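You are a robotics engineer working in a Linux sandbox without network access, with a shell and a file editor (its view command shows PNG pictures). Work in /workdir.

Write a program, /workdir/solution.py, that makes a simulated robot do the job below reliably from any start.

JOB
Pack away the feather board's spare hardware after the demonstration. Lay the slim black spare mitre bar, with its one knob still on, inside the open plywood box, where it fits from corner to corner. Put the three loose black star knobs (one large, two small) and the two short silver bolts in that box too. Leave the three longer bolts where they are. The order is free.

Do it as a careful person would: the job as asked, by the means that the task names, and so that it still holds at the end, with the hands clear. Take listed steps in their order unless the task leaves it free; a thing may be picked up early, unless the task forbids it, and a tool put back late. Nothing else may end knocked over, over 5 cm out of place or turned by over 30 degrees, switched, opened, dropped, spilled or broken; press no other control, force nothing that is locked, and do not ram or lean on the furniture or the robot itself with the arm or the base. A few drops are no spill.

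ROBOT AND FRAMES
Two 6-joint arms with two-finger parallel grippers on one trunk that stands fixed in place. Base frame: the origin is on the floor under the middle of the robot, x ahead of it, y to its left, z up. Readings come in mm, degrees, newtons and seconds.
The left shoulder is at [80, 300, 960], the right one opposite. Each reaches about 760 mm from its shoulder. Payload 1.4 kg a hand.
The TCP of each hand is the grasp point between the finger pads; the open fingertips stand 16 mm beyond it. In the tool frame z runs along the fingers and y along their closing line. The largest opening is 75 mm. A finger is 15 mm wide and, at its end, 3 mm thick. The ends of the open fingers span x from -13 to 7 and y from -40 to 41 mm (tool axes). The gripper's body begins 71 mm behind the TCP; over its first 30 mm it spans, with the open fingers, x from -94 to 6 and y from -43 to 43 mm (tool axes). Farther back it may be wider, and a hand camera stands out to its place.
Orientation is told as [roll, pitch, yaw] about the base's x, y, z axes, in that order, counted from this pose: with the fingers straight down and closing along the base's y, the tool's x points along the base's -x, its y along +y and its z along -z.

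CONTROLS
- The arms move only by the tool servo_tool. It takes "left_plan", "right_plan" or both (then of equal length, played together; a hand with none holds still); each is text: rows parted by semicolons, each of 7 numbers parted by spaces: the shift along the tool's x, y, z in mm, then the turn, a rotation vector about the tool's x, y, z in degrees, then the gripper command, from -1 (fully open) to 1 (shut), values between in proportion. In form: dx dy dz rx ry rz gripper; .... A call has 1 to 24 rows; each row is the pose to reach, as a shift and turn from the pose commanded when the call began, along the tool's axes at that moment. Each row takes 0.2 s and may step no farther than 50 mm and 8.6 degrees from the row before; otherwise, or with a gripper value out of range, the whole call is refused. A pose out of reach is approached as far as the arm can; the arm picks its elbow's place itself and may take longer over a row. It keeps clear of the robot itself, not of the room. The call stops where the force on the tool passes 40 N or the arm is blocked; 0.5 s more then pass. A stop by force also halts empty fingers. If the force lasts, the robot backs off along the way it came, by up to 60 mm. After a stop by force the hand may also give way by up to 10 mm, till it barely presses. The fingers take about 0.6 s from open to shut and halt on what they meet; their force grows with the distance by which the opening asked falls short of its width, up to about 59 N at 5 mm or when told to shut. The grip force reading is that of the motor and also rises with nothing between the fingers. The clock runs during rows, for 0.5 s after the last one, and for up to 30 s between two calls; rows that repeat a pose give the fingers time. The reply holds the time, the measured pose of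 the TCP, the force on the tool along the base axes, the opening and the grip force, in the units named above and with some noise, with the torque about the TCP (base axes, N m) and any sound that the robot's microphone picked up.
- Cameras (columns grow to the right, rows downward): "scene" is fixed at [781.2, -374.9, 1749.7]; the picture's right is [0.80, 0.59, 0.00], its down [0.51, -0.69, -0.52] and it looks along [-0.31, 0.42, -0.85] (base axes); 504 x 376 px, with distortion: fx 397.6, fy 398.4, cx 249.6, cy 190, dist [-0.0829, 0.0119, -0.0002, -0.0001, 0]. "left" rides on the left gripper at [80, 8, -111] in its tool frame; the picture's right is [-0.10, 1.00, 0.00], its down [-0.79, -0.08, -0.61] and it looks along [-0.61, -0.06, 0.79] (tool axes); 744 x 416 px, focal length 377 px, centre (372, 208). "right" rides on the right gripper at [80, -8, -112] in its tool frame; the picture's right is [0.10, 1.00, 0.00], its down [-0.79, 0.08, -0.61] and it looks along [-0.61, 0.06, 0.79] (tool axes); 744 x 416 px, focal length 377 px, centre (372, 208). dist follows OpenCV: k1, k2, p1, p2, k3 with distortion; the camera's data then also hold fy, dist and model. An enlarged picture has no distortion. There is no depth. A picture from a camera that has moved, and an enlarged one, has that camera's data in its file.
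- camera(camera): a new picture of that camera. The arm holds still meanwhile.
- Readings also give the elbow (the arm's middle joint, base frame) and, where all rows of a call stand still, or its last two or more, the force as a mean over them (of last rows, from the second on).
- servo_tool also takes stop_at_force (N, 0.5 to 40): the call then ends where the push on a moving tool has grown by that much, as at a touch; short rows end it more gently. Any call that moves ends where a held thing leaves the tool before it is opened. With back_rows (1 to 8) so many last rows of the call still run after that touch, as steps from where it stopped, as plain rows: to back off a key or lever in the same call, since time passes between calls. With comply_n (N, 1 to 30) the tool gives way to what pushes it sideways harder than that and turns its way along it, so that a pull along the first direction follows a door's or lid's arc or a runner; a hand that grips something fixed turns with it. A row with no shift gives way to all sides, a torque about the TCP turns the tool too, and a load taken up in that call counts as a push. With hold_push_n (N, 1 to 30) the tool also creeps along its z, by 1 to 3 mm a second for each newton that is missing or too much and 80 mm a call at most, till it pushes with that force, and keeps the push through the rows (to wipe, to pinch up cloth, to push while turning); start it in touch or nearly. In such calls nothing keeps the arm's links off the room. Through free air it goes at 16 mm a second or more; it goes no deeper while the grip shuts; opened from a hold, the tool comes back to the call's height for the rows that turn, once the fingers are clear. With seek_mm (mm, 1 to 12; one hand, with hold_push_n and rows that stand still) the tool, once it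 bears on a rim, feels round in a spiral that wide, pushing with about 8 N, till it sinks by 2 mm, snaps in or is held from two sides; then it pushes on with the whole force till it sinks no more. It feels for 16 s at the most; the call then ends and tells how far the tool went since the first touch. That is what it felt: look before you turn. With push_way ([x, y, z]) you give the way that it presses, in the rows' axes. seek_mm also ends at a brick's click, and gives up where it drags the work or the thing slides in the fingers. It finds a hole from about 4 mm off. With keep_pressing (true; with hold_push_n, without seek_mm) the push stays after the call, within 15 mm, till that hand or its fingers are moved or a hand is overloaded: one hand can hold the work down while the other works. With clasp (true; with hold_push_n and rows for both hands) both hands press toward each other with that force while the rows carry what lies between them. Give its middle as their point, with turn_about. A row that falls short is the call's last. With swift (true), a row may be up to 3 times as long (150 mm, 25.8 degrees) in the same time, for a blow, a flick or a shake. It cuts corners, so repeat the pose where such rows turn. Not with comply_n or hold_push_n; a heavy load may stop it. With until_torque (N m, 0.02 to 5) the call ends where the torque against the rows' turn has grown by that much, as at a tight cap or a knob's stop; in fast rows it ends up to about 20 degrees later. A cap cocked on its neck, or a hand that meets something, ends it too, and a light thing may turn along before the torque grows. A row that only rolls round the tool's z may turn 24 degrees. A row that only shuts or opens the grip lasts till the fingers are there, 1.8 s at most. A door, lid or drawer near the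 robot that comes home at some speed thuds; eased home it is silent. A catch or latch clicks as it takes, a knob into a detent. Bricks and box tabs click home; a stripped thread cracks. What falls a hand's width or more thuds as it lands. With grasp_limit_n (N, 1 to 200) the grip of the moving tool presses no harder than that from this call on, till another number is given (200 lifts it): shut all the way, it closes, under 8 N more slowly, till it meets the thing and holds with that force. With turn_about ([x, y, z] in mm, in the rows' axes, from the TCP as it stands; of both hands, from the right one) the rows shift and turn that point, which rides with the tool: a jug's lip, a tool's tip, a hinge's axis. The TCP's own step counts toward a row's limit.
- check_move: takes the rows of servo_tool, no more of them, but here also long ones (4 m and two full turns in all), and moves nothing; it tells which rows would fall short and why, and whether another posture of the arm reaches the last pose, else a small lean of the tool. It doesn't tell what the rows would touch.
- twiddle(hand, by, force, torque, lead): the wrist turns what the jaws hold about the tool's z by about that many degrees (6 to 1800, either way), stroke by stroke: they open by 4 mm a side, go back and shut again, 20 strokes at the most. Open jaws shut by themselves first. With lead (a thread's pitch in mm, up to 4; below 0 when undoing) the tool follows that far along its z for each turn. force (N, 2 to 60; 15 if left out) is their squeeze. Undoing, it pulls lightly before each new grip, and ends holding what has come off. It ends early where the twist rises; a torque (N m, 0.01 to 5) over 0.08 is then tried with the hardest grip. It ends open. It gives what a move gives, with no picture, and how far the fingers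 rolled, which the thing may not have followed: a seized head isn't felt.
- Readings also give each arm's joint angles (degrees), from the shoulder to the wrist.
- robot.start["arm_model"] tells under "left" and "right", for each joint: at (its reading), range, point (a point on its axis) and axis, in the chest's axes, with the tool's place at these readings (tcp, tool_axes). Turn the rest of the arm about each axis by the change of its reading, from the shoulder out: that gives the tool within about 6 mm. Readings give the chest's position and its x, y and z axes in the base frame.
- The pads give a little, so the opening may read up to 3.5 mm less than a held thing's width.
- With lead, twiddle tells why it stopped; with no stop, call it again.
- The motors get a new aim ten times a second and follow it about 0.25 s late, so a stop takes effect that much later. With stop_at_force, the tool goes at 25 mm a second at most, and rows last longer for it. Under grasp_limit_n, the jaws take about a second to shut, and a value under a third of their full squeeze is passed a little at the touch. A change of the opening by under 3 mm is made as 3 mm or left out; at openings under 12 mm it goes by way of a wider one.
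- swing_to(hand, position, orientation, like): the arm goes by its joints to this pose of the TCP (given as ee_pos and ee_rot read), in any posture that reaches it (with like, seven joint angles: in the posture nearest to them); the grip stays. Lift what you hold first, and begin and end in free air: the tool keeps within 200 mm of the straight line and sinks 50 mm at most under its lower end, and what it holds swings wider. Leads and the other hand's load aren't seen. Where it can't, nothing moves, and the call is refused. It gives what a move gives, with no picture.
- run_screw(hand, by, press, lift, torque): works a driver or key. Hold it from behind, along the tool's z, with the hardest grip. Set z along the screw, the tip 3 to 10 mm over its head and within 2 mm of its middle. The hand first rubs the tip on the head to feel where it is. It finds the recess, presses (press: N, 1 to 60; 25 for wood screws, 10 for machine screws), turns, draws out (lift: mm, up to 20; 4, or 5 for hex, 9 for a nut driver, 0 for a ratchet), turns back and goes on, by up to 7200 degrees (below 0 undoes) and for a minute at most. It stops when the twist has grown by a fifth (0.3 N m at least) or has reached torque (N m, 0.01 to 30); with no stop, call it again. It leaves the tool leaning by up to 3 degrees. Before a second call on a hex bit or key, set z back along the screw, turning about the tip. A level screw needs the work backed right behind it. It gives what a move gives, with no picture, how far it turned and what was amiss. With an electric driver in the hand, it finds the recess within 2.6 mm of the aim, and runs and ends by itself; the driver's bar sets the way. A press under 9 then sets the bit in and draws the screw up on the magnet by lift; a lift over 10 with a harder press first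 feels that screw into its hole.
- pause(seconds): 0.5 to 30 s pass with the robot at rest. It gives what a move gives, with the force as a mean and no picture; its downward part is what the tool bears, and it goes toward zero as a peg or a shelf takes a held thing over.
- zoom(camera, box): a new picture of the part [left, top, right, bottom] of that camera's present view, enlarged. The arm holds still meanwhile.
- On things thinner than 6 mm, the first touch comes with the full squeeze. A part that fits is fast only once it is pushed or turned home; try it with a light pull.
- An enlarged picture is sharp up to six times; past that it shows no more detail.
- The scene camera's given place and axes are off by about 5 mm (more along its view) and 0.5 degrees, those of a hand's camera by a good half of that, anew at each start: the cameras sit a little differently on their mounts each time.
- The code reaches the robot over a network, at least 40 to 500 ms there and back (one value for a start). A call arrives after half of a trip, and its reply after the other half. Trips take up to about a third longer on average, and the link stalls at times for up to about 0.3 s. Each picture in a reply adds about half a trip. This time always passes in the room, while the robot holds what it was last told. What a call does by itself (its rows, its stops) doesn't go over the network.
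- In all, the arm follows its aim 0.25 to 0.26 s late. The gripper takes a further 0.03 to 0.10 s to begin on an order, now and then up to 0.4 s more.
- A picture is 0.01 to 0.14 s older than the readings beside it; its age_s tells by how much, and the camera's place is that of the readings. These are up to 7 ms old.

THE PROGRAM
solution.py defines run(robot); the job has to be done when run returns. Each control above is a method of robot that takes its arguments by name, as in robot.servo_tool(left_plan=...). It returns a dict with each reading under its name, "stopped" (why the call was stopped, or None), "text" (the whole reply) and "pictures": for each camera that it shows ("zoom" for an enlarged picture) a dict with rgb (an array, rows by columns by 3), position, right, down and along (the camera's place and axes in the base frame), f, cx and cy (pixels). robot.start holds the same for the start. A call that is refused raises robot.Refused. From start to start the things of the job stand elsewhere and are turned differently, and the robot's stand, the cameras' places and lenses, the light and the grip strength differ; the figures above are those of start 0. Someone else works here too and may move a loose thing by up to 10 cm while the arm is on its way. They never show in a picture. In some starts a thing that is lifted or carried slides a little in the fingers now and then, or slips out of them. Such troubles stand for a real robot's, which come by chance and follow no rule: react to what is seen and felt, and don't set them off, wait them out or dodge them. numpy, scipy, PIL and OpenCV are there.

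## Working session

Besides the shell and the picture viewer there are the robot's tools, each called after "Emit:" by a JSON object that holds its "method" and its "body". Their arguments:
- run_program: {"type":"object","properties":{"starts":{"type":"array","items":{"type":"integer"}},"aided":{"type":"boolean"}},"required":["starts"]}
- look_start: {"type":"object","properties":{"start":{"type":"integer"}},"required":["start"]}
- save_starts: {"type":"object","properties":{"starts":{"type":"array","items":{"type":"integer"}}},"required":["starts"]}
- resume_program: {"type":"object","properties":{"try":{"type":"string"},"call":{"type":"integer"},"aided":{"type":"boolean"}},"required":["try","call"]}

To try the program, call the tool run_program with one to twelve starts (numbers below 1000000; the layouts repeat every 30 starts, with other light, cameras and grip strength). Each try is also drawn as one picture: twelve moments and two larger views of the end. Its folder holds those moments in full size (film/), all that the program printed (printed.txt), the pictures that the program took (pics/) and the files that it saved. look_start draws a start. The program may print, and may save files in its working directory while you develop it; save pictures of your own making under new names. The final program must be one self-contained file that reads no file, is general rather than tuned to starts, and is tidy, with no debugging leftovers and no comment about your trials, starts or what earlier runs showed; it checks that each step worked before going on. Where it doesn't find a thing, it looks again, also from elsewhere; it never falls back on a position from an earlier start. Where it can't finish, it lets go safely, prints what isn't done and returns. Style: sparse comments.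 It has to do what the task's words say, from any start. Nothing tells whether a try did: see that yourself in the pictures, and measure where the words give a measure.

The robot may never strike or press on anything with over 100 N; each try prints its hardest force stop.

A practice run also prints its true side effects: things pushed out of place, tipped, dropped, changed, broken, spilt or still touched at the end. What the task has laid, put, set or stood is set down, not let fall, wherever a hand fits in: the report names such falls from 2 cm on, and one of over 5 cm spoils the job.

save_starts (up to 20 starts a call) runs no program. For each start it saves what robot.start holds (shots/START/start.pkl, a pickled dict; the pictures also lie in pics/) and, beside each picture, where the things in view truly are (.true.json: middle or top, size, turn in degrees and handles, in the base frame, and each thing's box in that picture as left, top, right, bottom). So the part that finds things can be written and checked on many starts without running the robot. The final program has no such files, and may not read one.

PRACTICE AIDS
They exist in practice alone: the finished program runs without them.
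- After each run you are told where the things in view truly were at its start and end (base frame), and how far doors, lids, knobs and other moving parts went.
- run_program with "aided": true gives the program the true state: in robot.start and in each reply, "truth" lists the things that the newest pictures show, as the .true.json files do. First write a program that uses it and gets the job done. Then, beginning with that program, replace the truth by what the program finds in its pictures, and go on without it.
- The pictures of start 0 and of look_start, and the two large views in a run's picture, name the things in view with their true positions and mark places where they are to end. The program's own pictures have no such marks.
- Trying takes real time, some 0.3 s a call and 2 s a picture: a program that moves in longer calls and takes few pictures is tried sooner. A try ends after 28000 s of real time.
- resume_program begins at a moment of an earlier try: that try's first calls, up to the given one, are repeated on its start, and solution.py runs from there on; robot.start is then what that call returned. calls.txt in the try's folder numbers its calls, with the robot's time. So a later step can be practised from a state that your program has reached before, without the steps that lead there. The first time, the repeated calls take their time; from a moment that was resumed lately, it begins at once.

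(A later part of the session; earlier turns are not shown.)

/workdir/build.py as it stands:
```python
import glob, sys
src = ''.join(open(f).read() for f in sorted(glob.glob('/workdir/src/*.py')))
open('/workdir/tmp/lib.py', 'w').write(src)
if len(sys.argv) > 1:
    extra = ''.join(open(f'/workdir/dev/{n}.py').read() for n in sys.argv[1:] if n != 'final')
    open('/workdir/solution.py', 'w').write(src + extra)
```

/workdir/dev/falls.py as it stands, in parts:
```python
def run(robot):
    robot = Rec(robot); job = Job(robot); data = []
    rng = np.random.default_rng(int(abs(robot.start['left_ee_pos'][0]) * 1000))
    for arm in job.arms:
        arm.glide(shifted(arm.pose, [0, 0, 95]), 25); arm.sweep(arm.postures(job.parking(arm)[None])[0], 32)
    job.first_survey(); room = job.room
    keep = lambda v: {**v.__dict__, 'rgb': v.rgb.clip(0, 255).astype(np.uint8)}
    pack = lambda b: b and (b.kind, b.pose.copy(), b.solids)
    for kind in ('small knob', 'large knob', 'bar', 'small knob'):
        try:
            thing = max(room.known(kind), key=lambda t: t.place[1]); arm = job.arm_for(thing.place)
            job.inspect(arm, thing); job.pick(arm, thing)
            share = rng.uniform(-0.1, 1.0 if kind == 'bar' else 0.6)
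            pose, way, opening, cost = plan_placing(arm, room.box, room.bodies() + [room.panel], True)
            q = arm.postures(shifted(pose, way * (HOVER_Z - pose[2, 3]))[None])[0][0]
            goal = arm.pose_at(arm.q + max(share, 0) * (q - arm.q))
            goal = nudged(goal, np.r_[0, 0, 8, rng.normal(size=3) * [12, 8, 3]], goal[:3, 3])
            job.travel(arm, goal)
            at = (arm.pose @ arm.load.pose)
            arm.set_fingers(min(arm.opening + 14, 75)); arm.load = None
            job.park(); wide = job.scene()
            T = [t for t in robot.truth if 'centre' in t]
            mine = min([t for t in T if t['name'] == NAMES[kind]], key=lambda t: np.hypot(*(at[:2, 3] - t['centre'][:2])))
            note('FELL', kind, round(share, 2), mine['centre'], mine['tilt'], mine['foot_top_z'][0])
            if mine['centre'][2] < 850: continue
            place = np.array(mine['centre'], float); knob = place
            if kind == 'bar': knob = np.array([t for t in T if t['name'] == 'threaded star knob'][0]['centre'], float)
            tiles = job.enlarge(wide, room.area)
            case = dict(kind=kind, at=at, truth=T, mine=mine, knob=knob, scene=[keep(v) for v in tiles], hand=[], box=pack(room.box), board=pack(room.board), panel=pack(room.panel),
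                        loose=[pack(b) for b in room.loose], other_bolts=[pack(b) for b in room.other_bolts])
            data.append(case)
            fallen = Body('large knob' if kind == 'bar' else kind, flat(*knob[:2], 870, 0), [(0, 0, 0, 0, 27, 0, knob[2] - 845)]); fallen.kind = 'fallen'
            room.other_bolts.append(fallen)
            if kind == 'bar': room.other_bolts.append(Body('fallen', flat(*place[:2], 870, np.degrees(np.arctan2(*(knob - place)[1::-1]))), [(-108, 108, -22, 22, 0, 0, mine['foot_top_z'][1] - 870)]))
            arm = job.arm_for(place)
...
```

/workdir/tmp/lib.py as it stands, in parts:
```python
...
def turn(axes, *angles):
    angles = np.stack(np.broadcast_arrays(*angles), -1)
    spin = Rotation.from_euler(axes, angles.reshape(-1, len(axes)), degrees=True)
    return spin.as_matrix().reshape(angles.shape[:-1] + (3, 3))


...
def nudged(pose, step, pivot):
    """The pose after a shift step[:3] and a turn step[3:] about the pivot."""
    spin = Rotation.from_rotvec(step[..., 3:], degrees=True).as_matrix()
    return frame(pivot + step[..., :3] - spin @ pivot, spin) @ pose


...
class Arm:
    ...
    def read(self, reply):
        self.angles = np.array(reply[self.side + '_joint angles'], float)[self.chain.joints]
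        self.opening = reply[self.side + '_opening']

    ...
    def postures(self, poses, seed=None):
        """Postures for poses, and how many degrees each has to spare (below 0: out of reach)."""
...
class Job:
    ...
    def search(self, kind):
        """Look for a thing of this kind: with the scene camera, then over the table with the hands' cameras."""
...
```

```bash
cd /workdir && grep -v -E 'notice|^cal' runs/022*/notes.txt | cut -c1-170 | sed -n 10,40p; cat runs/022_start30/calls.txt | sed -n 50,72p | cut -c1-120
```

```text
grasp large knob [582. 200. 890.] yaw 38 err [  3.3 -18.8] true yaw 108 tilt 0 z [890.0, 920.0] cost 31 [-38.  40. -17.] 75.0 [27.6]
aim [-1.2 -0.6 -1. ]
   step [ 0.3  2.2 -0.4] 0.677814928878206
   step [0.2 1.3 0.6] 0.9901440986074022
   step [0.6 1.3 0.1] -0.49564746717635444
gripped 0.0 [10.6  3.3  5.1 -1.1 -3.1 -0.1]
ERR large knob Trouble('the fingers missed the large knob')
bar fit 0.8086124401913876 169
grasp bar [594. 120. 890.] yaw 147 err [10.7 -7.9] true yaw 147 tilt 0 z [890.0, 946.0] cost 64 [-33.  37.   7.] 23.0 [45.1]
bar fit 0.8631578947368421 82
aim [-3.3  2.3  0. ] 0.27912441148333755 [590. 122. 890.] yaw 147 err [ 7.4 -5.6] true yaw 147 tilt 0 z [890.0, 946.0]
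   step [0.6 0.  4. ] 7.836003166216415
   step [ 2.3 -0.2  4.9] 0.8691436073394243
   step [ 1.7 -0.9  5.9] 0.9904096738391672
   step [-0.2  0.7  4.7] -1.1870598102167378
   step [-1.4  0.8  4.1] -0.5956535180201854
   step [ 2.3 -0.7  8.9] 4.872073746563501
   step [1.1 0.  7.6] -1.3898873127055822
   step [ 1.7 -0.5 10.4] 2.8871495399830565
touched [ 2.5  0.2 -0.  -0.6 -1.1  0.1]
gripped 17.4 [ 2.7  1.1 -1.9 -0.6 -1.   0.2]
held 0.7439024390243902 61 [ 1.3  0.9 -1.3  0.1 -0.8 -0. ]
ERR bar Trouble('the left arm cannot reach')
50 76.8 s servo_tool
51 76.9 s camera
52 79.2 s servo_tool
53 79.3 s camera
54 80.6 s servo_tool
55 80.8 s camera
56 85.1 s servo_tool
57 86.1 s servo_tool
58 87.0 s servo_tool
59 87.1 s camera
60 88.0 s servo_tool
61 88.9 s servo_tool
62 89.7 s servo_tool
63 91.0 s servo_tool
64 92.2 s servo_tool
65 93.5 s servo_tool
66 94.3 s servo_tool
67 95.7 s servo_tool
68 96.9 s servo_tool
69 98.8 s servo_tool
70 104.3 s servo_tool
71 104.5 s camera
72 108.5 s servo_tool
```

```bash
cd /workdir && python3 - <<'EOF'
import glob,re
R=[]
for f in sorted(glob.glob('runs/0[12][0-9]*/notes.txt')):
    if f[5:8]<'017': continue
    g=None
    for l in open(f):
        m=re.search(r'grasp (\w+ knob).*cost (\d+) \[(.*?)\] ([\d.]+)',l)
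        if m: g=(f[5:-10],m[1],m[2],[float(x) for x in m[3].split()],float(m[4]))
        elif 'grasp ' in l: g=None
        m=re.search(r'gripped ([\d.-]+) \[(.*?)\]',l)
        if m and g: R.append((g,float(m[1]),[float(x) for x in m[2].split()][:3])); g=None
print(len(R))
for g,o,d in R:
    if abs(g[3][2])>7 or o<30 or max(map(abs,d))>5: print(g,o,d)
EOF
```

```text
101
('017_start12', 'small knob', '4', [43.0, 39.0, 3.0], 65.96) 0.0 [-0.5, -0.1, 0.2]
('017_start12', 'small knob', '12', [60.0, 48.0, -3.0], 61.47) 0.0 [3.3, -1.9, 0.2]
('017_start29', 'small knob', '5', [42.0, 48.0, 4.0], 59.6) 0.0 [-1.0, -0.6, -0.0]
('018_start18', 'small knob', '5', [64.0, 43.0, -1.0], 65.01) 35.5 [6.1, -0.5, 3.5]
('019_start33', 'small knob', '2', [-31.0, 31.0, -2.0], 64.57) 29.4 [3.3, -5.4, 2.5]
('020_start79', 'small knob', '2', [69.0, 33.0, -1.0], 67.48) 0.0 [-0.2, -2.1, -1.2]
('022_start30', 'large knob', '31', [-38.0, 40.0, -17.0], 75.0) 0.0 [10.6, 3.3, 5.1]
```

```bash
cd /workdir && python3 - <<'EOF'
s=open('dev/falls.py').read()
s=s.replace("""            goal = nudged(goal, np.r_[0, 0, 8, rng.normal(size=3) * [12, 8, 3]], goal[:3, 3])
""","""            for _ in range(30):
                other = nudged(goal, np.r_[0, 0, 6, rng.normal(size=3) * [12, 8, 3]], goal[:3, 3])
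                if arm.postures(other[None])[1][0] > 2: goal = other; break
""").replace("('small knob', 'large knob', 'bar', 'small knob')","('large knob', 'bar', 'small knob')")
open('dev/falls.py','w').write(s)
EOF
python3 build.py rec main falls
```

```text
(no output)
```

Emit:
{"method": "run_program", "body": {"starts": [30], "aided": true}}

```text
start 30: the program ran to its end; ended at 174 s after 105 calls; force stops 0; side effects: star knob was dropped, not set down; star knob was dropped, not set down; large star knob was let fall 8 cm into its place; small four-lobed knob was let fall 8 cm into its place; picture: runs/023_start30/film.png
truly, at the start (base frame, mm): spare mitre bar middle [589.0, 127.0, 918.0], turned 144.0 degrees; plywood box top [510.0, -70.0, 875.0], turned 90.0 degrees; large star knob middle [577.0, 210.0, 905.0], turned 110.0 degrees; plywood box middle [510.0, -70.0, 901.0], turned 90.0 degrees; small four-lobed knob middle [460.0, -332.0, 883.0], turned 54.0 degrees; small four-lobed knob middle [589.0, 298.0, 903.0], turned 71.0 degrees; short hex bolt middle [462.0, 103.0, 894.0], turned 179.0 degrees; threaded star knob middle [518.0, 178.0, 918.0], turned 144.0 degrees; tall board far knob middle [570.0, -227.0, 1013.0], turned to 0.0 degrees (shut 0.0, open 270.0); walnut panel middle [627.0, 208.0, 880.0], turned 88.0 degrees; hex bolt middle [635.0, 183.0, 894.0], turned -94.0 degrees; hex bolt middle [658.0, 230.0, 894.0], turned -116.0 degrees; hex bolt middle [652.0, 210.0, 894.0], turned -102.0 degrees; tall board comb middle [696.0, -262.0, 939.0], slid to 0.0 (shut 0.0, open 9.0); tall black feather board middle [697.0, -227.0, 944.0], turned -180.0 degrees; plywood board middle [594.0, 553.0,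 879.0], turned 90.0 degrees
truly, at the end (base frame, mm): spare mitre bar middle [667.0, -1.0, 909.0], turned 90.0 degrees; plywood box top [510.0, -70.0, 875.0], turned 90.0 degrees; large star knob middle [534.0, 53.0, 894.0], turned 175.0 degrees; plywood box middle [510.0, -70.0, 901.0], turned 90.0 degrees; small four-lobed knob middle [460.0, -332.0, 883.0], turned 54.0 degrees; small four-lobed knob middle [624.0, 26.0, 885.0], turned 116.0 degrees; short hex bolt middle [462.0, 103.0, 894.0], turned 179.0 degrees; short hex bolt middle [452.0, -218.0, 874.0], turned -180.0 degrees; threaded star knob middle [666.0, 86.0, 918.0], turned 90.0 degrees; hex bolt middle [635.0, 183.0, 894.0], turned -94.0 degrees; walnut panel middle [627.0, 208.0, 880.0], turned 88.0 degrees; hex bolt middle [652.0, 210.0, 894.0], turned -102.0 degrees; hex bolt middle [658.0, 230.0, 894.0], turned -116.0 degrees; tall board far knob middle [570.0, -227.0, 1013.0], turned to 0.0 degrees (shut 0.0, open 270.0); small board magnet knob middle [792.0, 2.0, 915.0], turned to -0.0 degrees (shut 0.0, open 180.0); flat board far knob middle [759.0, -105.0, 909.0], turned to 0.0 degrees (shut 0.0, open 270.0)
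truly, parts that move: tall board far knob turns from 0 (shut) to 270 (open) degrees: 0 at the start, 0 to 0 on the way, 0 at the end; tall board comb slides from 0 (shut) to 9 (open) mm: 0 at the start, 0 to 0 on the way, 0 at the end; hold-down arm turns from 0 (shut) to 60 (open) degrees: -0 at the start, -0 to -0 on the way, -0 at the end; tall board near knob turns from 0 (shut) to 270 (open) degrees: 0 at the start, 0 to 0 on the way, 0 at the end; teal board fifth feather turns from 0 (shut) to 14 (open) degrees: 0 at the start, 0 to 0 on the way, 0 at the end; flat board far knob turns from 0 (shut) to 270 (open) degrees: 0 at the start, 0 to 0 on the way, 0 at the end; teal board fourth feather turns from 0 (shut) to 14 (open) degrees: 0 at the start, 0 to 0 on the way, 0 at the end; teal board third feather turns from 0 (shut) to 14 (open) degrees: 0 at the start, 0 to 0 on the way, 0 at the end
```

```bash
cd /workdir; grep -E 'FELL|ERR' runs/023*/notes.txt
```

```text
FELL large knob 0.32 [535.0, 54.0, 894.0] 90 861.0
FELL bar 0.77 [667.0, -1.0, 909.0] 6 870.0
ERR bar IndexError('list index out of range')
FELL small knob 0.47 [624.0, 26.0, 885.0] 51 853.0
```

```bash
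cd /workdir && python3 - <<'EOF'
s=open('dev/falls.py').read()
s=s.replace("""knob = np.array([t for t in T if t['name'] == 'threaded star knob'][0]['centre'], float)""","""knob = np.array(([t['centre'] for t in T if t['name'] == 'threaded star knob'] + [place + 88 * turn('z', mine['yaw'])[:, 0]])[0], float)""")
s=s.replace("rng.uniform(-0.1, 1.0 if kind == 'bar' else 0.6)","rng.uniform(-0.1, 0.8 if kind == 'bar' else 0.5)")
open('dev/falls.py','w').write(s)
EOF
python3 build.py rec main falls
```

```text
(no output)
```

Emit:
{"method": "run_program", "body": {"starts": [31,35,38,41,44,47,52,56], "aided": true}}

```text
start 31: the program ran to its end; ended at 172 s after 127 calls; force stops 0; side effects: star knob on the floor; star knob was dropped, not set down; large star knob was let fall 7 cm into its place; picture: runs/024_start31/film.png
truly, at the start (base frame, mm): spare mitre bar middle [589.0, 177.0, 918.0], turned 144.0 degrees; plywood box top [506.0, -27.0, 875.0], turned 94.0 degrees; large star knob middle [577.0, 260.0, 905.0], turned 110.0 degrees; plywood box middle [506.0, -27.0, 901.0], turned 94.0 degrees; small four-lobed knob middle [462.0, -278.0, 883.0], turned 138.0 degrees; small four-lobed knob middle [448.0, 324.0, 903.0], turned 105.0 degrees; short hex bolt middle [462.0, 153.0, 894.0], turned 179.0 degrees; short hex bolt middle [452.0, -168.0, 874.0], turned -180.0 degrees; fence lock lever middle [277.0, 488.0, 772.0], turned to -0.0 degrees (shut 0.0, open 70.0); threaded star knob middle [518.0, 228.0, 918.0], turned 144.0 degrees; tall board far knob middle [570.0, -177.0, 1013.0], turned to 0.0 degrees (shut 0.0, open 270.0); tall board comb middle [696.0, -212.0, 939.0], slid to 0.0 (shut 0.0, open 9.0);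 tall board side knob middle [675.0, -154.0, 930.0], turned to 0.0 degrees (shut 0.0, open 270.0); walnut panel middle [627.0, 258.0, 880.0], turned 88.0 degrees; tall black feather board middle [697.0, -177.0, 944.0], turned -180.0 degrees; hold-down arm middle [672.0, -179.0, 1041.0], turned to -0.0 degrees (shut 0.0, open 60.0)
truly, at the end (base frame, mm): spare mitre bar middle [562.0, 148.0, 896.0], turned -160.0 degrees; plywood box top [506.0, -27.0, 875.0], turned 94.0 degrees; large star knob middle [558.0, 269.0, 912.0], turned 173.0 degrees; plywood box middle [506.0, -27.0, 901.0], turned 94.0 degrees; small four-lobed knob middle [462.0, -278.0, 883.0], turned 138.0 degrees; small four-lobed knob middle [782.0, -1009.0, 13.0], turned 66.0 degrees; short hex bolt middle [462.0, 152.0, 894.0], turned 174.0 degrees; short hex bolt middle [452.0, -168.0, 874.0], turned -180.0 degrees; tall board far knob middle [570.0, -177.0, 1013.0], turned to 0.0 degrees (shut 0.0, open 270.0); fence lock lever middle [277.0, 488.0, 772.0], turned to -0.0 degrees (shut 0.0, open 70.0); hold-down arm middle [672.0, -179.0, 1041.0], turned to -0.0 degrees (shut 0.0, open 60.0); tall board comb middle [696.0, -212.0, 939.0], slid to 0.0 (shut 0.0, open 9.0); tall board side knob middle [675.0, -154.0, 930.0], turned to 0.0 degrees (shut 0.0, open 270.0); tall black feather board middle [697.0, -177.0, 944.0], turned -180.0 degrees; tall board near knob middle [770.0, -177.0, 1013.0], turned to 0.0 degrees (shut 0.0, open 270.0); threaded star knob middle [479.0, 119.0, 898.0], turned -160.0 degrees
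truly, parts that move: fence lock lever turns from 0 (shut) to 70 (open) degrees: -0 at the start, -0 to -0 on the way, -0 at the end; tall board far knob turns from 0 (shut) to 270 (open) degrees: 0 at the start, 0 to 0 on the way, 0 at the end; tall board comb slides from 0 (shut) to 9 (open) mm: 0 at the start, 0 to 0 on the way, 0 at the end; tall board side knob turns from 0 (shut) to 270 (open) degrees: 0 at the start, 0 to 0 on the way, 0 at the end; hold-down arm turns from 0 (shut) to 60 (open) degrees: -0 at the start, -0 to -0 on the way, -0 at the end; tall board near knob turns from 0 (shut) to 270 (open) degrees: 0 at the start, 0 to 0 on the way, 0 at the end; small board magnet knob turns from 0 (shut) to 180 (open) degrees: -0 at the start, -0 to -0 on the way, -0 at the end; rip fence slides from -90 (shut) to 360 (open) mm: 0 at the start, 0 to 0 on the way, -0 at the end

start 35: the program ran to its end; ended at 163 s after 117 calls; force stops 0; side effects: spare bar was dropped, not set down; star knob was dropped, not set down; star knob was dropped, not set down; spare mitre bar was let fall 6 cm into its place; large star knob was let fall 6 cm into its place; small four-lobed knob was let fall 7 cm into its place; picture: runs/024_start35/film.png
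truly, at the start (base frame, mm): spare mitre bar middle [589.0, 177.0, 918.0], turned 144.0 degrees; plywood box top [510.0, -20.0, 875.0], turned 90.0 degrees; large star knob middle [577.0, 260.0, 905.0], turned 110.0 degrees; plywood box middle [510.0, -20.0, 901.0], turned 90.0 degrees; small four-lobed knob middle [561.0, -328.0, 883.0], turned -87.0 degrees; small four-lobed knob middle [468.0, 346.0, 903.0], turned 123.0 degrees; short hex bolt middle [462.0, 153.0, 894.0], turned 179.0 degrees; short hex bolt middle [452.0, -168.0, 874.0], turned -180.0 degrees; fence lock lever middle [277.0, 488.0, 772.0], turned to -0.0 degrees (shut 0.0, open 70.0); threaded star knob middle [518.0, 228.0, 918.0], turned 144.0 degrees; tall board far knob middle [570.0, -177.0, 1013.0], turned to 0.0 degrees (shut 0.0, open 270.0); tall board comb middle [696.0, -212.0, 939.0], slid to 0.0 (shut 0.0, open 9.0); tall board side knob middle [675.0, -154.0, 930.0], turned to 0.0 degrees (shut 0.0, open 270.0); walnut panel middle [627.0, 258.0, 880.0], turned 88.0 degrees; tall black feather board middle [697.0, -177.0, 944.0], turned -180.0 degrees; hold-down arm middle [672.0, -179.0, 1041.0], turned to -0.0 degrees (shut 0.0, open 60.0)
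truly, at the end (base frame, mm): spare mitre bar middle [581.0, 194.0, 913.0], turned 141.0 degrees; plywood box top [510.0, -20.0, 875.0], turned 90.0 degrees; large star knob middle [601.0, 270.0, 909.0], turned -142.0 degrees; plywood box middle [510.0, -20.0, 901.0], turned 90.0 degrees; small four-lobed knob middle [561.0, -328.0, 883.0], turned -87.0 degrees; small four-lobed knob middle [485.0, 179.0, 903.0], turned 74.0 degrees; short hex bolt middle [456.0, 147.0, 894.0], turned -147.0 degrees; short hex bolt middle [452.0, -168.0, 874.0], turned -180.0 degrees; threaded star knob middle [513.0, 249.0, 913.0], turned 141.0 degrees; walnut panel middle [627.0, 258.0, 880.0], turned 88.0 degrees; hex bolt middle [636.0, 247.0, 895.0], turned 103.0 degrees; hex bolt middle [652.0, 260.0, 894.0], turned -102.0 degrees; hex bolt middle [658.0, 280.0, 894.0], turned -116.0 degrees; rip fence middle [695.0, 488.0, 896.0], slid to 0.0 (shut -90.0, open 360.0); tall board far knob middle [570.0, -177.0, 1013.0], turned to 0.0 degrees (shut 0.0, open 270.0); small board magnet knob middle [792.0, 52.0, 915.0], turned to -0.0 degrees (shut 0.0, open 180.0)
truly, parts that move: fence lock lever turns from 0 (shut) to 70 (open) degrees: -0 at the start, -0 to -0 on the way, -0 at the end; tall board far knob turns from 0 (shut) to 270 (open) degrees: 0 at the start, 0 to 0 on the way, 0 at the end; tall board comb slides from 0 (shut) to 9 (open) mm: 0 at the start, 0 to 0 on the way, 0 at the end; tall board side knob turns from 0 (shut) to 270 (open) degrees: 0 at the start, 0 to 0 on the way, 0 at the end; hold-down arm turns from 0 (shut) to 60 (open) degrees: -0 at the start, -0 to -0 on the way, -0 at the end; tall board near knob turns from 0 (shut) to 270 (open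) degrees: 0 at the start, 0 to 0 on the way, 0 at the end; flat board far knob turns from 0 (shut) to 270 (open) degrees: 0 at the start, 0 to 0 on the way, 0 at the end; small board magnet knob turns from 0 (shut) to 180 (open) degrees: -0 at the start, -0 to -0 on the way, -0 at the end

start 38: the program ran to its end; ended at 137 s after 82 calls; force stops 0; side effects: star knob on the floor; spare bar was dropped, not set down; spare mitre bar was let fall 6 cm into its place; picture: runs/024_start38/film.png
truly, at the start (base frame, mm): spare mitre bar middle [639.0, 127.0, 918.0], turned 144.0 degrees; plywood box top [608.0, -63.0, 875.0], turned -88.0 degrees; large star knob middle [627.0, 210.0, 905.0], turned 110.0 degrees; plywood box middle [608.0, -63.0, 901.0], turned -88.0 degrees; small four-lobed knob middle [628.0, -335.0, 883.0], turned 156.0 degrees; small four-lobed knob middle [570.0, 309.0, 903.0], turned 30.0 degrees; short hex bolt middle [512.0, 103.0, 894.0], turned 179.0 degrees; short hex bolt middle [502.0, -218.0, 874.0], turned -180.0 degrees; fence lock lever middle [327.0, 438.0, 772.0], turned to -0.0 degrees (shut 0.0, open 70.0); threaded star knob middle [568.0, 178.0, 918.0], turned 144.0 degrees; tall board far knob middle [620.0, -227.0, 1013.0], turned to 0.0 degrees (shut 0.0, open 270.0); walnut panel middle [677.0, 208.0, 880.0], turned 88.0 degrees; hex bolt middle [685.0, 183.0, 894.0], turned -94.0 degrees; hex bolt middle [702.0, 210.0, 894.0], turned -102.0 degrees; hex bolt middle [708.0, 230.0, 894.0], turned -116.0 degrees; tall board side knob middle [725.0, -204.0, 930.0], turned to 0.0 degrees (shut 0.0, open 270.0)
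truly, at the end (base frame, mm): spare mitre bar middle [599.0, 131.0, 918.0], turned 142.0 degrees; plywood box top [608.0, -63.0, 875.0], turned -88.0 degrees; plywood box middle [608.0, -63.0, 901.0], turned -88.0 degrees; small four-lobed knob middle [628.0, -335.0, 883.0], turned 156.0 degrees; small four-lobed knob middle [558.0, 258.0, 903.0], turned 30.0 degrees; short hex bolt middle [512.0, 103.0, 894.0], turned 178.0 degrees; short hex bolt middle [502.0, -218.0, 874.0], turned -180.0 degrees; threaded star knob middle [530.0, 185.0, 918.0], turned 142.0 degrees; walnut panel middle [677.0, 208.0, 880.0], turned 88.0 degrees; hex bolt middle [708.0, 230.0, 894.0], turned -116.0 degrees; hex bolt middle [702.0, 210.0, 894.0], turned -102.0 degrees; hex bolt middle [685.0, 183.0, 894.0], turned -94.0 degrees; rip fence middle [745.0, 438.0, 896.0], slid to 0.0 (shut -90.0, open 360.0); plywood board middle [644.0, 553.0, 879.0], turned 90.0 degrees; small magnetic board comb middle [884.0, 73.0, 921.0], slid to -0.0 (shut 0.0, open 8.0); tall board far knob middle [620.0, -227.0, 1013.0], turned to 0.0 degrees (shut 0.0, open 270.0)
truly, parts that move: fence lock lever turns from 0 (shut) to 70 (open) degrees: -0 at the start, -0 to -0 on the way, -0 at the end; tall board far knob turns from 0 (shut) to 270 (open) degrees: 0 at the start, 0 to 0 on the way, 0 at the end; tall board side knob turns from 0 (shut) to 270 (open) degrees: 0 at the start, 0 to 0 on the way, 0 at the end; tall board comb slides from 0 (shut) to 9 (open) mm: 0 at the start, 0 to 0 on the way, 0 at the end; hold-down arm turns from 0 (shut) to 60 (open) degrees: -0 at the start, -0 to -0 on the way, -0 at the end; tall board near knob turns from 0 (shut) to 270 (open) degrees: 0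 at the start, 0 to 0 on the way, 0 at the end; small board magnet knob turns from 0 (shut) to 180 (open) degrees: -0 at the start, -0 to -0 on the way, -0 at the end; rip fence slides from -90 (shut) to 360 (open) mm: 0 at the start, 0 to 0 on the way, 0 at the end

start 41: the program ran to its end; ended at 235 s after 119 calls; force stops 0; side effects: star knob was dropped, not set down; star knob was dropped, not set down; large star knob was let fall 6 cm into its place; small four-lobed knob was let fall 7 cm into its place; picture: runs/024_start41/film.png
truly, at the start (base frame, mm): spare mitre bar middle [589.0, 177.0, 918.0], turned 144.0 degrees; plywood box top [510.0, -20.0, 875.0], turned 90.0 degrees; large star knob middle [577.0, 260.0, 905.0], turned 110.0 degrees; plywood box middle [510.0, -20.0, 901.0], turned 90.0 degrees; small four-lobed knob middle [597.0, -313.0, 883.0], turned -143.0 degrees; small four-lobed knob middle [560.0, 334.0, 903.0], turned 89.0 degrees; short hex bolt middle [462.0, 153.0, 894.0], turned 179.0 degrees; short hex bolt middle [452.0, -168.0, 874.0], turned -180.0 degrees; fence lock lever middle [277.0, 488.0, 772.0], turned to -0.0 degrees (shut 0.0, open 70.0); threaded star knob middle [518.0, 228.0, 918.0], turned 144.0 degrees; tall board far knob middle [570.0, -177.0, 1013.0], turned to 0.0 degrees (shut 0.0, open 270.0); tall board comb middle [696.0, -212.0, 939.0], slid to 0.0 (shut 0.0, open 9.0); walnut panel middle [627.0, 258.0, 880.0], turned 88.0 degrees; tall black feather board middle [697.0, -177.0, 944.0], turned -180.0 degrees; hex bolt middle [635.0, 233.0, 894.0], turned -94.0 degrees; hold-down arm middle [672.0, -179.0, 1041.0], turned to -0.0 degrees (shut 0.0, open 60.0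)
truly, at the end (base frame, mm): spare mitre bar middle [567.0, 112.0, 898.0], turned 175.0 degrees; plywood box top [510.0, -23.0, 875.0], turned 90.0 degrees; large star knob middle [599.0, 228.0, 908.0], turned -49.0 degrees; plywood box middle [510.0, -23.0, 901.0], turned 90.0 degrees; small four-lobed knob middle [597.0, -313.0, 883.0], turned -143.0 degrees; small four-lobed knob middle [537.0, 189.0, 905.0], turned 58.0 degrees; short hex bolt middle [454.0, 155.0, 894.0], turned 153.0 degrees; short hex bolt middle [452.0, -168.0, 874.0], turned -180.0 degrees; threaded star knob middle [480.0, 120.0, 898.0], turned 176.0 degrees; hex bolt middle [635.0, 233.0, 894.0], turned -94.0 degrees; walnut panel middle [627.0, 258.0, 880.0], turned 88.0 degrees; hex bolt middle [652.0, 260.0, 894.0], turned -102.0 degrees; hex bolt middle [658.0, 280.0, 894.0], turned -116.0 degrees; rip fence middle [695.0, 488.0, 896.0], slid to 0.0 (shut -90.0, open 360.0); small board magnet knob middle [792.0, 52.0, 915.0], turned to -0.0 degrees (shut 0.0, open 180.0); small magnetic board comb middle [834.0, 123.0, 921.0], slid to -0.0 (shut 0.0, open 8.0)
truly, parts that move: fence lock lever turns from 0 (shut) to 70 (open) degrees: -0 at the start, -0 to -0 on the way, -0 at the end; tall board far knob turns from 0 (shut) to 270 (open) degrees: 0 at the start, 0 to 0 on the way, 0 at the end; tall board comb slides from 0 (shut) to 9 (open) mm: 0 at the start, 0 to 0 on the way, 0 at the end; hold-down arm turns from 0 (shut) to 60 (open) degrees: -0 at the start, -0 to -0 on the way, -0 at the end; tall board near knob turns from 0 (shut) to 270 (open) degrees: 0 at the start, 0 to 0 on the way, 0 at the end; teal board fifth feather turns from 0 (shut) to 14 (open) degrees: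 0 at the start, 0 to 0 on the way, 0 at the end; teal board fourth feather turns from 0 (shut) to 14 (open) degrees: 0 at the start, 0 to 0 on the way, 0 at the end; tall board side knob turns from 0 (shut) to 270 (open) degrees: 0 at the start, 0 to 0 on the way, 0 at the end

start 44: the program ran to its end; ended at 178 s after 118 calls; force stops 0; side effects: short bolt on the floor; spare bar was dropped, not set down; star knob was dropped, not set down; spare mitre bar was let fall 7 cm into its place; large star knob was let fall 6 cm into its place; small four-lobed knob was let fall 5 cm into its place; picture: runs/024_start44/film.png
truly, at the start (base frame, mm): spare mitre bar middle [589.0, 227.0, 918.0], turned 144.0 degrees; plywood box top [508.0, 49.0, 875.0], turned 175.0 degrees; large star knob middle [577.0, 310.0, 905.0], turned 110.0 degrees; plywood box middle [508.0, 49.0, 901.0], turned 175.0 degrees; small four-lobed knob middle [467.0, -237.0, 883.0], turned -20.0 degrees; small four-lobed knob middle [497.0, 401.0, 903.0], turned -174.0 degrees; short hex bolt middle [462.0, 203.0, 894.0], turned 179.0 degrees; short hex bolt middle [452.0, -118.0, 874.0], turned -180.0 degrees; threaded star knob middle [518.0, 278.0, 918.0], turned 144.0 degrees; tall board far knob middle [570.0, -127.0, 1013.0], turned to 0.0 degrees (shut 0.0, open 270.0); walnut panel middle [627.0, 308.0, 880.0], turned 88.0 degrees; tall board comb middle [696.0, -162.0, 939.0], slid to 0.0 (shut 0.0, open 9.0); hex bolt middle [635.0, 283.0, 894.0], turned -94.0 degrees; tall board side knob middle [675.0, -104.0, 930.0], turned to 0.0 degrees (shut 0.0, open 270.0); tall black feather board middle [697.0, -127.0, 944.0], turned -180.0 degrees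; hex bolt middle [652.0, 310.0, 894.0], turned -102.0 degrees
truly, at the end (base frame, mm): spare mitre bar middle [570.0, 165.0, 898.0], turned 179.0 degrees; plywood box top [508.0, 49.0, 875.0], turned 175.0 degrees; large star knob middle [553.0, 320.0, 905.0], turned 115.0 degrees; plywood box middle [508.0, 49.0, 901.0], turned 175.0 degrees; small four-lobed knob middle [467.0, -237.0, 883.0], turned -20.0 degrees; small four-lobed knob middle [437.0, 426.0, 903.0], turned -107.0 degrees; short hex bolt middle [452.0, -118.0, 874.0], turned -180.0 degrees; threaded star knob middle [483.0, 167.0, 898.0], turned 179.0 degrees; walnut panel middle [627.0, 308.0, 880.0], turned 88.0 degrees; hex bolt middle [635.0, 282.0, 895.0], turned -86.0 degrees; hex bolt middle [657.0, 329.0, 895.0], turned -107.0 degrees; hex bolt middle [652.0, 308.0, 895.0], turned -93.0 degrees; plywood board middle [594.0, 653.0, 879.0], turned 90.0 degrees; rip fence middle [695.0, 538.0, 896.0], slid to 0.0 (shut -90.0, open 360.0); teal board fifth feather middle [515.0, 783.0, 880.0], turned to 0.0 degrees (shut 0.0, open 14.0); teal board fourth feather middle [539.0, 783.0, 880.0], turned to 0.0 degrees (shut 0.0, open 14.0)
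truly, parts that move: tall board far knob turns from 0 (shut) to 270 (open) degrees: 0 at the start, 0 to 0 on the way, 0 at the end; tall board comb slides from 0 (shut) to 9 (open) mm: 0 at the start, 0 to 0 on the way, 0 at the end; tall board side knob turns from 0 (shut) to 270 (open) degrees: 0 at the start, 0 to 0 on the way, 0 at the end; hold-down arm turns from 0 (shut) to 60 (open) degrees: -0 at the start, -0 to -0 on the way, -0 at the end; tall board near knob turns from 0 (shut) to 270 (open) degrees: 0 at the start, 0 to 0 on the way, 0 at the end; fence lock lever turns from 0 (shut) to 70 (open) degrees: -0 at the start, -0 to -0 on the way, -0 at the end; small board magnet knob turns from 0 (shut) to 180 (open) degrees: -0 at the start, -0 to -0 on the way, -0 at the end; rip fence slides from -90 (shut) to 360 (open) mm: 0 at the start, 0 to 0 on the way, 0 at the end

start 47: the program ran to its end; ended at 240 s after 118 calls; force stops 0; side effects: star knob on the floor; spare bar was dropped, not set down; star knob was dropped, not set down; spare mitre bar was let fall 10 cm into its place; large star knob was let fall 7 cm into its place; picture: runs/024_start47/film.png
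truly, at the start (base frame, mm): spare mitre bar middle [589.0, 127.0, 918.0], turned 144.0 degrees; plywood box top [510.0, -70.0, 875.0], turned 90.0 degrees; large star knob middle [577.0, 210.0, 905.0], turned 110.0 degrees; plywood box middle [510.0, -70.0, 901.0], turned 90.0 degrees; small four-lobed knob middle [593.0, -373.0, 883.0], turned -50.0 degrees; small four-lobed knob middle [500.0, 268.0, 903.0], turned -111.0 degrees; short hex bolt middle [462.0, 103.0, 894.0], turned 179.0 degrees; short hex bolt middle [452.0, -218.0, 874.0], turned -180.0 degrees; threaded star knob middle [518.0, 178.0, 918.0], turned 144.0 degrees; tall board far knob middle [570.0, -227.0, 1013.0], turned to 0.0 degrees (shut 0.0, open 270.0); walnut panel middle [627.0, 208.0, 880.0], turned 88.0 degrees; hex bolt middle [635.0, 183.0, 894.0], turned -94.0 degrees; hex bolt middle [658.0, 230.0, 894.0], turned -116.0 degrees; hex bolt middle [652.0, 210.0, 894.0], turned -102.0 degrees; tall board side knob middle [675.0, -204.0, 930.0], turned to 0.0 degrees (shut 0.0, open 270.0); tall board comb middle [696.0, -262.0, 939.0], slid to 0.0 (shut 0.0, open 9.0)
truly, at the end (base frame, mm): spare mitre bar middle [563.0, 98.0, 890.0], turned 133.0 degrees; plywood box top [510.0, -70.0, 875.0], turned 90.0 degrees; large star knob middle [532.0, 67.0, 888.0], turned 135.0 degrees; plywood box middle [510.0, -70.0, 901.0], turned 90.0 degrees; small four-lobed knob middle [593.0, -373.0, 883.0], turned -50.0 degrees; small four-lobed knob middle [237.0, -458.0, 15.0], turned 149.0 degrees; short hex bolt middle [384.0, 79.0, 832.0], turned -83.0 degrees; short hex bolt middle [452.0, -218.0, 874.0], turned -180.0 degrees; tall board far knob middle [570.0, -227.0, 1013.0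], turned to 0.0 degrees (shut 0.0, open 270.0); hold-down arm middle [672.0, -229.0, 1041.0], turned to -0.0 degrees (shut 0.0, open 60.0); tall board comb middle [696.0, -262.0, 939.0], slid to 0.0 (shut 0.0, open 9.0); tall board side knob middle [675.0, -204.0, 930.0], turned to 0.0 degrees (shut 0.0, open 270.0); tall black feather board middle [697.0, -227.0, 944.0], turned -180.0 degrees; tall board near knob middle [770.0, -227.0, 1013.0], turned to 0.0 degrees (shut 0.0, open 270.0); flat board far knob middle [759.0, -105.0, 909.0], turned to 0.0 degrees (shut 0.0, open 270.0); plywood board middle [594.0, 553.0, 879.0], turned 90.0 degrees
truly, parts that move: tall board far knob turns from 0 (shut) to 270 (open) degrees: 0 at the start, 0 to 0 on the way, 0 at the end; tall board side knob turns from 0 (shut) to 270 (open) degrees: 0 at the start, 0 to 0 on the way, 0 at the end; tall board comb slides from 0 (shut) to 9 (open) mm: 0 at the start, 0 to 0 on the way, 0 at the end; hold-down arm turns from 0 (shut) to 60 (open) degrees: -0 at the start, -0 to -0 on the way, -0 at the end; tall board near knob turns from 0 (shut) to 270 (open) degrees: 0 at the start, 0 to 0 on the way, 0 at the end; small board magnet knob turns from 0 (shut) to 180 (open) degrees: -0 at the start, -0 to -0 on the way, -0 at the end; rip fence slides from -90 (shut) to 360 (open) mm: 0 at the start, 0 to 0 on the way, 0 at the end; small magnetic board comb slides from 0 (shut) to 8 (open) mm: -0 at the start, -0 to -0 on the way, -0 at the end

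start 52: the program ran to its end; ended at 181 s after 122 calls; force stops 0; side effects: star knob was dropped, not set down; small four-lobed knob was let fall 8 cm into its place; picture: runs/024_start52/film.png
truly, at the start (base frame, mm): spare mitre bar middle [639.0, 177.0, 918.0], turned 144.0 degrees; plywood box top [577.0, -31.0, 875.0], turned -11.0 degrees; large star knob middle [627.0, 260.0, 905.0], turned 110.0 degrees; plywood box middle [577.0, -31.0, 901.0], turned -11.0 degrees; small four-lobed knob middle [625.0, -275.0, 883.0], turned -57.0 degrees; small four-lobed knob middle [494.0, 261.0, 903.0], turned 80.0 degrees; short hex bolt middle [512.0, 153.0, 894.0], turned 179.0 degrees; threaded star knob middle [568.0, 228.0, 918.0], turned 144.0 degrees; walnut panel middle [677.0, 258.0, 880.0], turned 88.0 degrees; tall board far knob middle [620.0, -177.0, 1013.0], turned to 0.0 degrees (shut 0.0, open 270.0); hex bolt middle [685.0, 233.0, 894.0], turned -94.0 degrees; hex bolt middle [702.0, 260.0, 894.0], turned -102.0 degrees; hex bolt middle [708.0, 280.0, 894.0], turned -116.0 degrees; tall board side knob middle [725.0, -154.0, 930.0], turned to 0.0 degrees (shut 0.0, open 270.0); tall board comb middle [746.0, -212.0, 939.0], slid to 0.0 (shut 0.0, open 9.0); tall black feather board middle [747.0, -177.0, 944.0], turned -180.0 degrees
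truly, at the end (base frame, mm): spare mitre bar middle [577.0, -1.0, 894.0], turned 72.0 degrees; plywood box top [577.0, -32.0, 875.0], turned -11.0 degrees; large star knob middle [567.0, 162.0, 905.0], turned -150.0 degrees; plywood box middle [577.0, -32.0, 901.0], turned -11.0 degrees; small four-lobed knob middle [625.0, -275.0, 883.0], turned -57.0 degrees; small four-lobed knob middle [482.0, 176.0, 905.0], turned 57.0 degrees; short hex bolt middle [512.0, 153.0, 894.0], turned 179.0 degrees; short hex bolt middle [502.0, -168.0, 874.0], turned -180.0 degrees; threaded star knob middle [602.0, 78.0, 924.0], turned 72.0 degrees; hex bolt middle [685.0, 233.0, 894.0], turned -94.0 degrees; walnut panel middle [677.0, 258.0, 880.0], turned 88.0 degrees; hex bolt middle [702.0, 260.0, 894.0], turned -102.0 degrees; hex bolt middle [708.0, 280.0, 894.0], turned -116.0 degrees; tall board far knob middle [620.0, -177.0, 1013.0], turned to 0.0 degrees (shut 0.0, open 270.0)
truly, parts that move: tall board far knob turns from 0 (shut) to 270 (open) degrees: 0 at the start, 0 to 0 on the way, 0 at the end; tall board side knob turns from 0 (shut) to 270 (open) degrees: 0 at the start, 0 to 0 on the way, 0 at the end; tall board comb slides from 0 (shut) to 9 (open) mm: 0 at the start, 0 to 0 on the way, 0 at the end; hold-down arm turns from 0 (shut) to 60 (open) degrees: -0 at the start, -0 to -0 on the way, -0 at the end; tall board near knob turns from 0 (shut) to 270 (open) degrees: 0 at the start, 0 to 0 on the way, 0 at the end; fence lock lever turns from 0 (shut) to 70 (open) degrees: -0 at the start, -0 to -0 on the way, -0 at the end; small board magnet knob turns from 0 (shut) to 180 (open) degrees: -0 at the start, -0 to -0 on the way, -0 at the end; rip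 fence slides from -90 (shut) to 360 (open) mm: 0 at the start, 0 to 0 on the way, 0 at the end

start 56: the program ran to its end; ended at 168 s after 117 calls; force stops 0; side effects: spare bar was dropped, not set down; star knob was dropped, not set down; star knob was dropped, not set down; spare mitre bar was let fall 7 cm into its place; large star knob was let fall 6 cm into its place; small four-lobed knob was let fall 5 cm into its place; picture: runs/024_start56/film.png
truly, at the start (base frame, mm): spare mitre bar middle [589.0, 227.0, 918.0], turned 144.0 degrees; plywood box top [510.0, 30.0, 875.0], turned 90.0 degrees; large star knob middle [577.0, 310.0, 905.0], turned 110.0 degrees; plywood box middle [510.0, 30.0, 901.0], turned 90.0 degrees; small four-lobed knob middle [497.0, -261.0, 883.0], turned 152.0 degrees; small four-lobed knob middle [451.0, 394.0, 903.0], turned -66.0 degrees; short hex bolt middle [462.0, 203.0, 894.0], turned 179.0 degrees; short hex bolt middle [452.0, -118.0, 874.0], turned -180.0 degrees; threaded star knob middle [518.0, 278.0, 918.0], turned 144.0 degrees; fence lock lever middle [277.0, 538.0, 772.0], turned to -0.0 degrees (shut 0.0, open 70.0); tall board far knob middle [570.0, -127.0, 1013.0], turned to 0.0 degrees (shut 0.0, open 270.0); walnut panel middle [627.0, 308.0, 880.0], turned 88.0 degrees; tall board comb middle [696.0, -162.0, 939.0], slid to 0.0 (shut 0.0, open 9.0); hex bolt middle [635.0, 283.0, 894.0], turned -94.0 degrees; tall board side knob middle [675.0, -104.0, 930.0], turned to 0.0 degrees (shut 0.0, open 270.0); hex bolt middle [652.0, 310.0, 894.0], turned -102.0 degrees
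truly, at the end (base frame, mm): spare mitre bar middle [581.0, 203.0, 913.0], turned 147.0 degrees; plywood box top [510.0, 27.0, 875.0], turned 89.0 degrees; large star knob middle [518.0, 160.0, 893.0], turned -130.0 degrees; plywood box middle [510.0, 27.0, 901.0], turned 89.0 degrees; small four-lobed knob middle [497.0, -261.0, 883.0], turned 152.0 degrees; small four-lobed knob middle [432.0, 391.0, 903.0], turned -66.0 degrees; short hex bolt middle [462.0, 203.0, 894.0], turned 179.0 degrees; short hex bolt middle [452.0, -118.0, 874.0], turned -180.0 degrees; threaded star knob middle [507.0, 251.0, 913.0], turned 147.0 degrees; walnut panel middle [627.0, 308.0, 880.0], turned 88.0 degrees; hex bolt middle [635.0, 283.0, 894.0], turned -94.0 degrees; hex bolt middle [658.0, 330.0, 894.0], turned -116.0 degrees; hex bolt middle [652.0, 310.0, 894.0], turned -102.0 degrees; fence lock lever middle [277.0, 538.0, 772.0], turned to -0.0 degrees (shut 0.0, open 70.0); rip fence middle [695.0, 538.0, 896.0], slid to 0.0 (shut -90.0, open 360.0); plywood board middle [594.0, 653.0, 879.0], turned 90.0 degrees
truly, parts that move: fence lock lever turns from 0 (shut) to 70 (open) degrees: -0 at the start, -0 to -0 on the way, -0 at the end; tall board far knob turns from 0 (shut) to 270 (open) degrees: 0 at the start, 0 to 0 on the way, 0 at the end; tall board comb slides from 0 (shut) to 9 (open) mm: 0 at the start, 0 to 0 on the way, 0 at the end; tall board side knob turns from 0 (shut) to 270 (open) degrees: 0 at the start, 0 to 0 on the way, 0 at the end; hold-down arm turns from 0 (shut) to 60 (open) degrees: -0 at the start, -0 to -0 on the way, -0 at the end; tall board near knob turns from 0 (shut) to 270 (open) degrees: 0 at the start, 0 to 0 on the way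, 0 at the end; flat board far knob turns from 0 (shut) to 270 (open) degrees: 0 at the start, 0 to 0 on the way, 0 at the end; small board magnet knob turns from 0 (shut) to 180 (open) degrees: -0 at the start, -0 to -0 on the way, -0 at the end
```

```bash
cd /workdir; grep -E 'FELL|ERR' runs/024*/notes.txt | cut -c10-
```

```text
start31/notes.txt:FELL large knob -0.07 [558.0, 269.0, 912.0] 90 875.0
start31/notes.txt:FELL bar 0.64 [561.0, 148.0, 896.0] 108 875.0
start31/notes.txt:FELL small knob 0.07 [462.0, -278.0, 883.0] 0 870.0
start35/notes.txt:FELL large knob 0.27 [601.0, 270.0, 909.0] 172 889.0
start35/notes.txt:FELL bar 0.12 [581.0, 194.0, 913.0] 58 890.0
start35/notes.txt:FELL small knob 0.43 [485.0, 179.0, 903.0] 0 890.0
start38/notes.txt:FELL large knob -0.01 [247.0, 1171.0, 20.0] 38 -15.0
start38/notes.txt:FELL bar 0.18 [599.0, 131.0, 918.0] 0 890.0
start38/notes.txt:ERR small knob Trouble('the small knob has moved')
start41/notes.txt:FELL large knob 0.1 [599.0, 227.0, 908.0] 18 885.0
start41/notes.txt:FELL bar 0.61 [567.0, 112.0, 898.0] 0 870.0
start41/notes.txt:FELL small knob 0.33 [537.0, 189.0, 905.0] 51 873.0
start44/notes.txt:FELL large knob -0.07 [553.0, 320.0, 905.0] 0 890.0
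start44/notes.txt:FELL bar 0.64 [570.0, 165.0, 898.0] 0 870.0
start44/notes.txt:FELL small knob 0.07 [437.0, 426.0, 903.0] 180 890.0
start47/notes.txt:FELL large knob 0.37 [533.0, 73.0, 888.0] 17 863.0
start47/notes.txt:FELL bar 0.45 [563.0, 98.0, 890.0] 146 831.0
start47/notes.txt:FELL small knob -0.09 [593.0, -373.0, 883.0] 0 870.0
start52/notes.txt:FELL large knob 0.13 [567.0, 162.0, 905.0] 180 890.0
start52/notes.txt:FELL bar 0.76 [577.0, -1.0, 894.0] 160 831.0
start52/notes.txt:FELL small knob 0.38 [482.0, 176.0, 905.0] 51 873.0
start56/notes.txt:FELL large knob 0.27 [549.0, 160.0, 893.0] 154 864.0
start56/notes.txt:FELL bar 0.27 [581.0, 203.0, 913.0] 58 890.0
start56/notes.txt:FELL small knob 0.05 [432.0, 391.0, 903.0] 0 890.0
```

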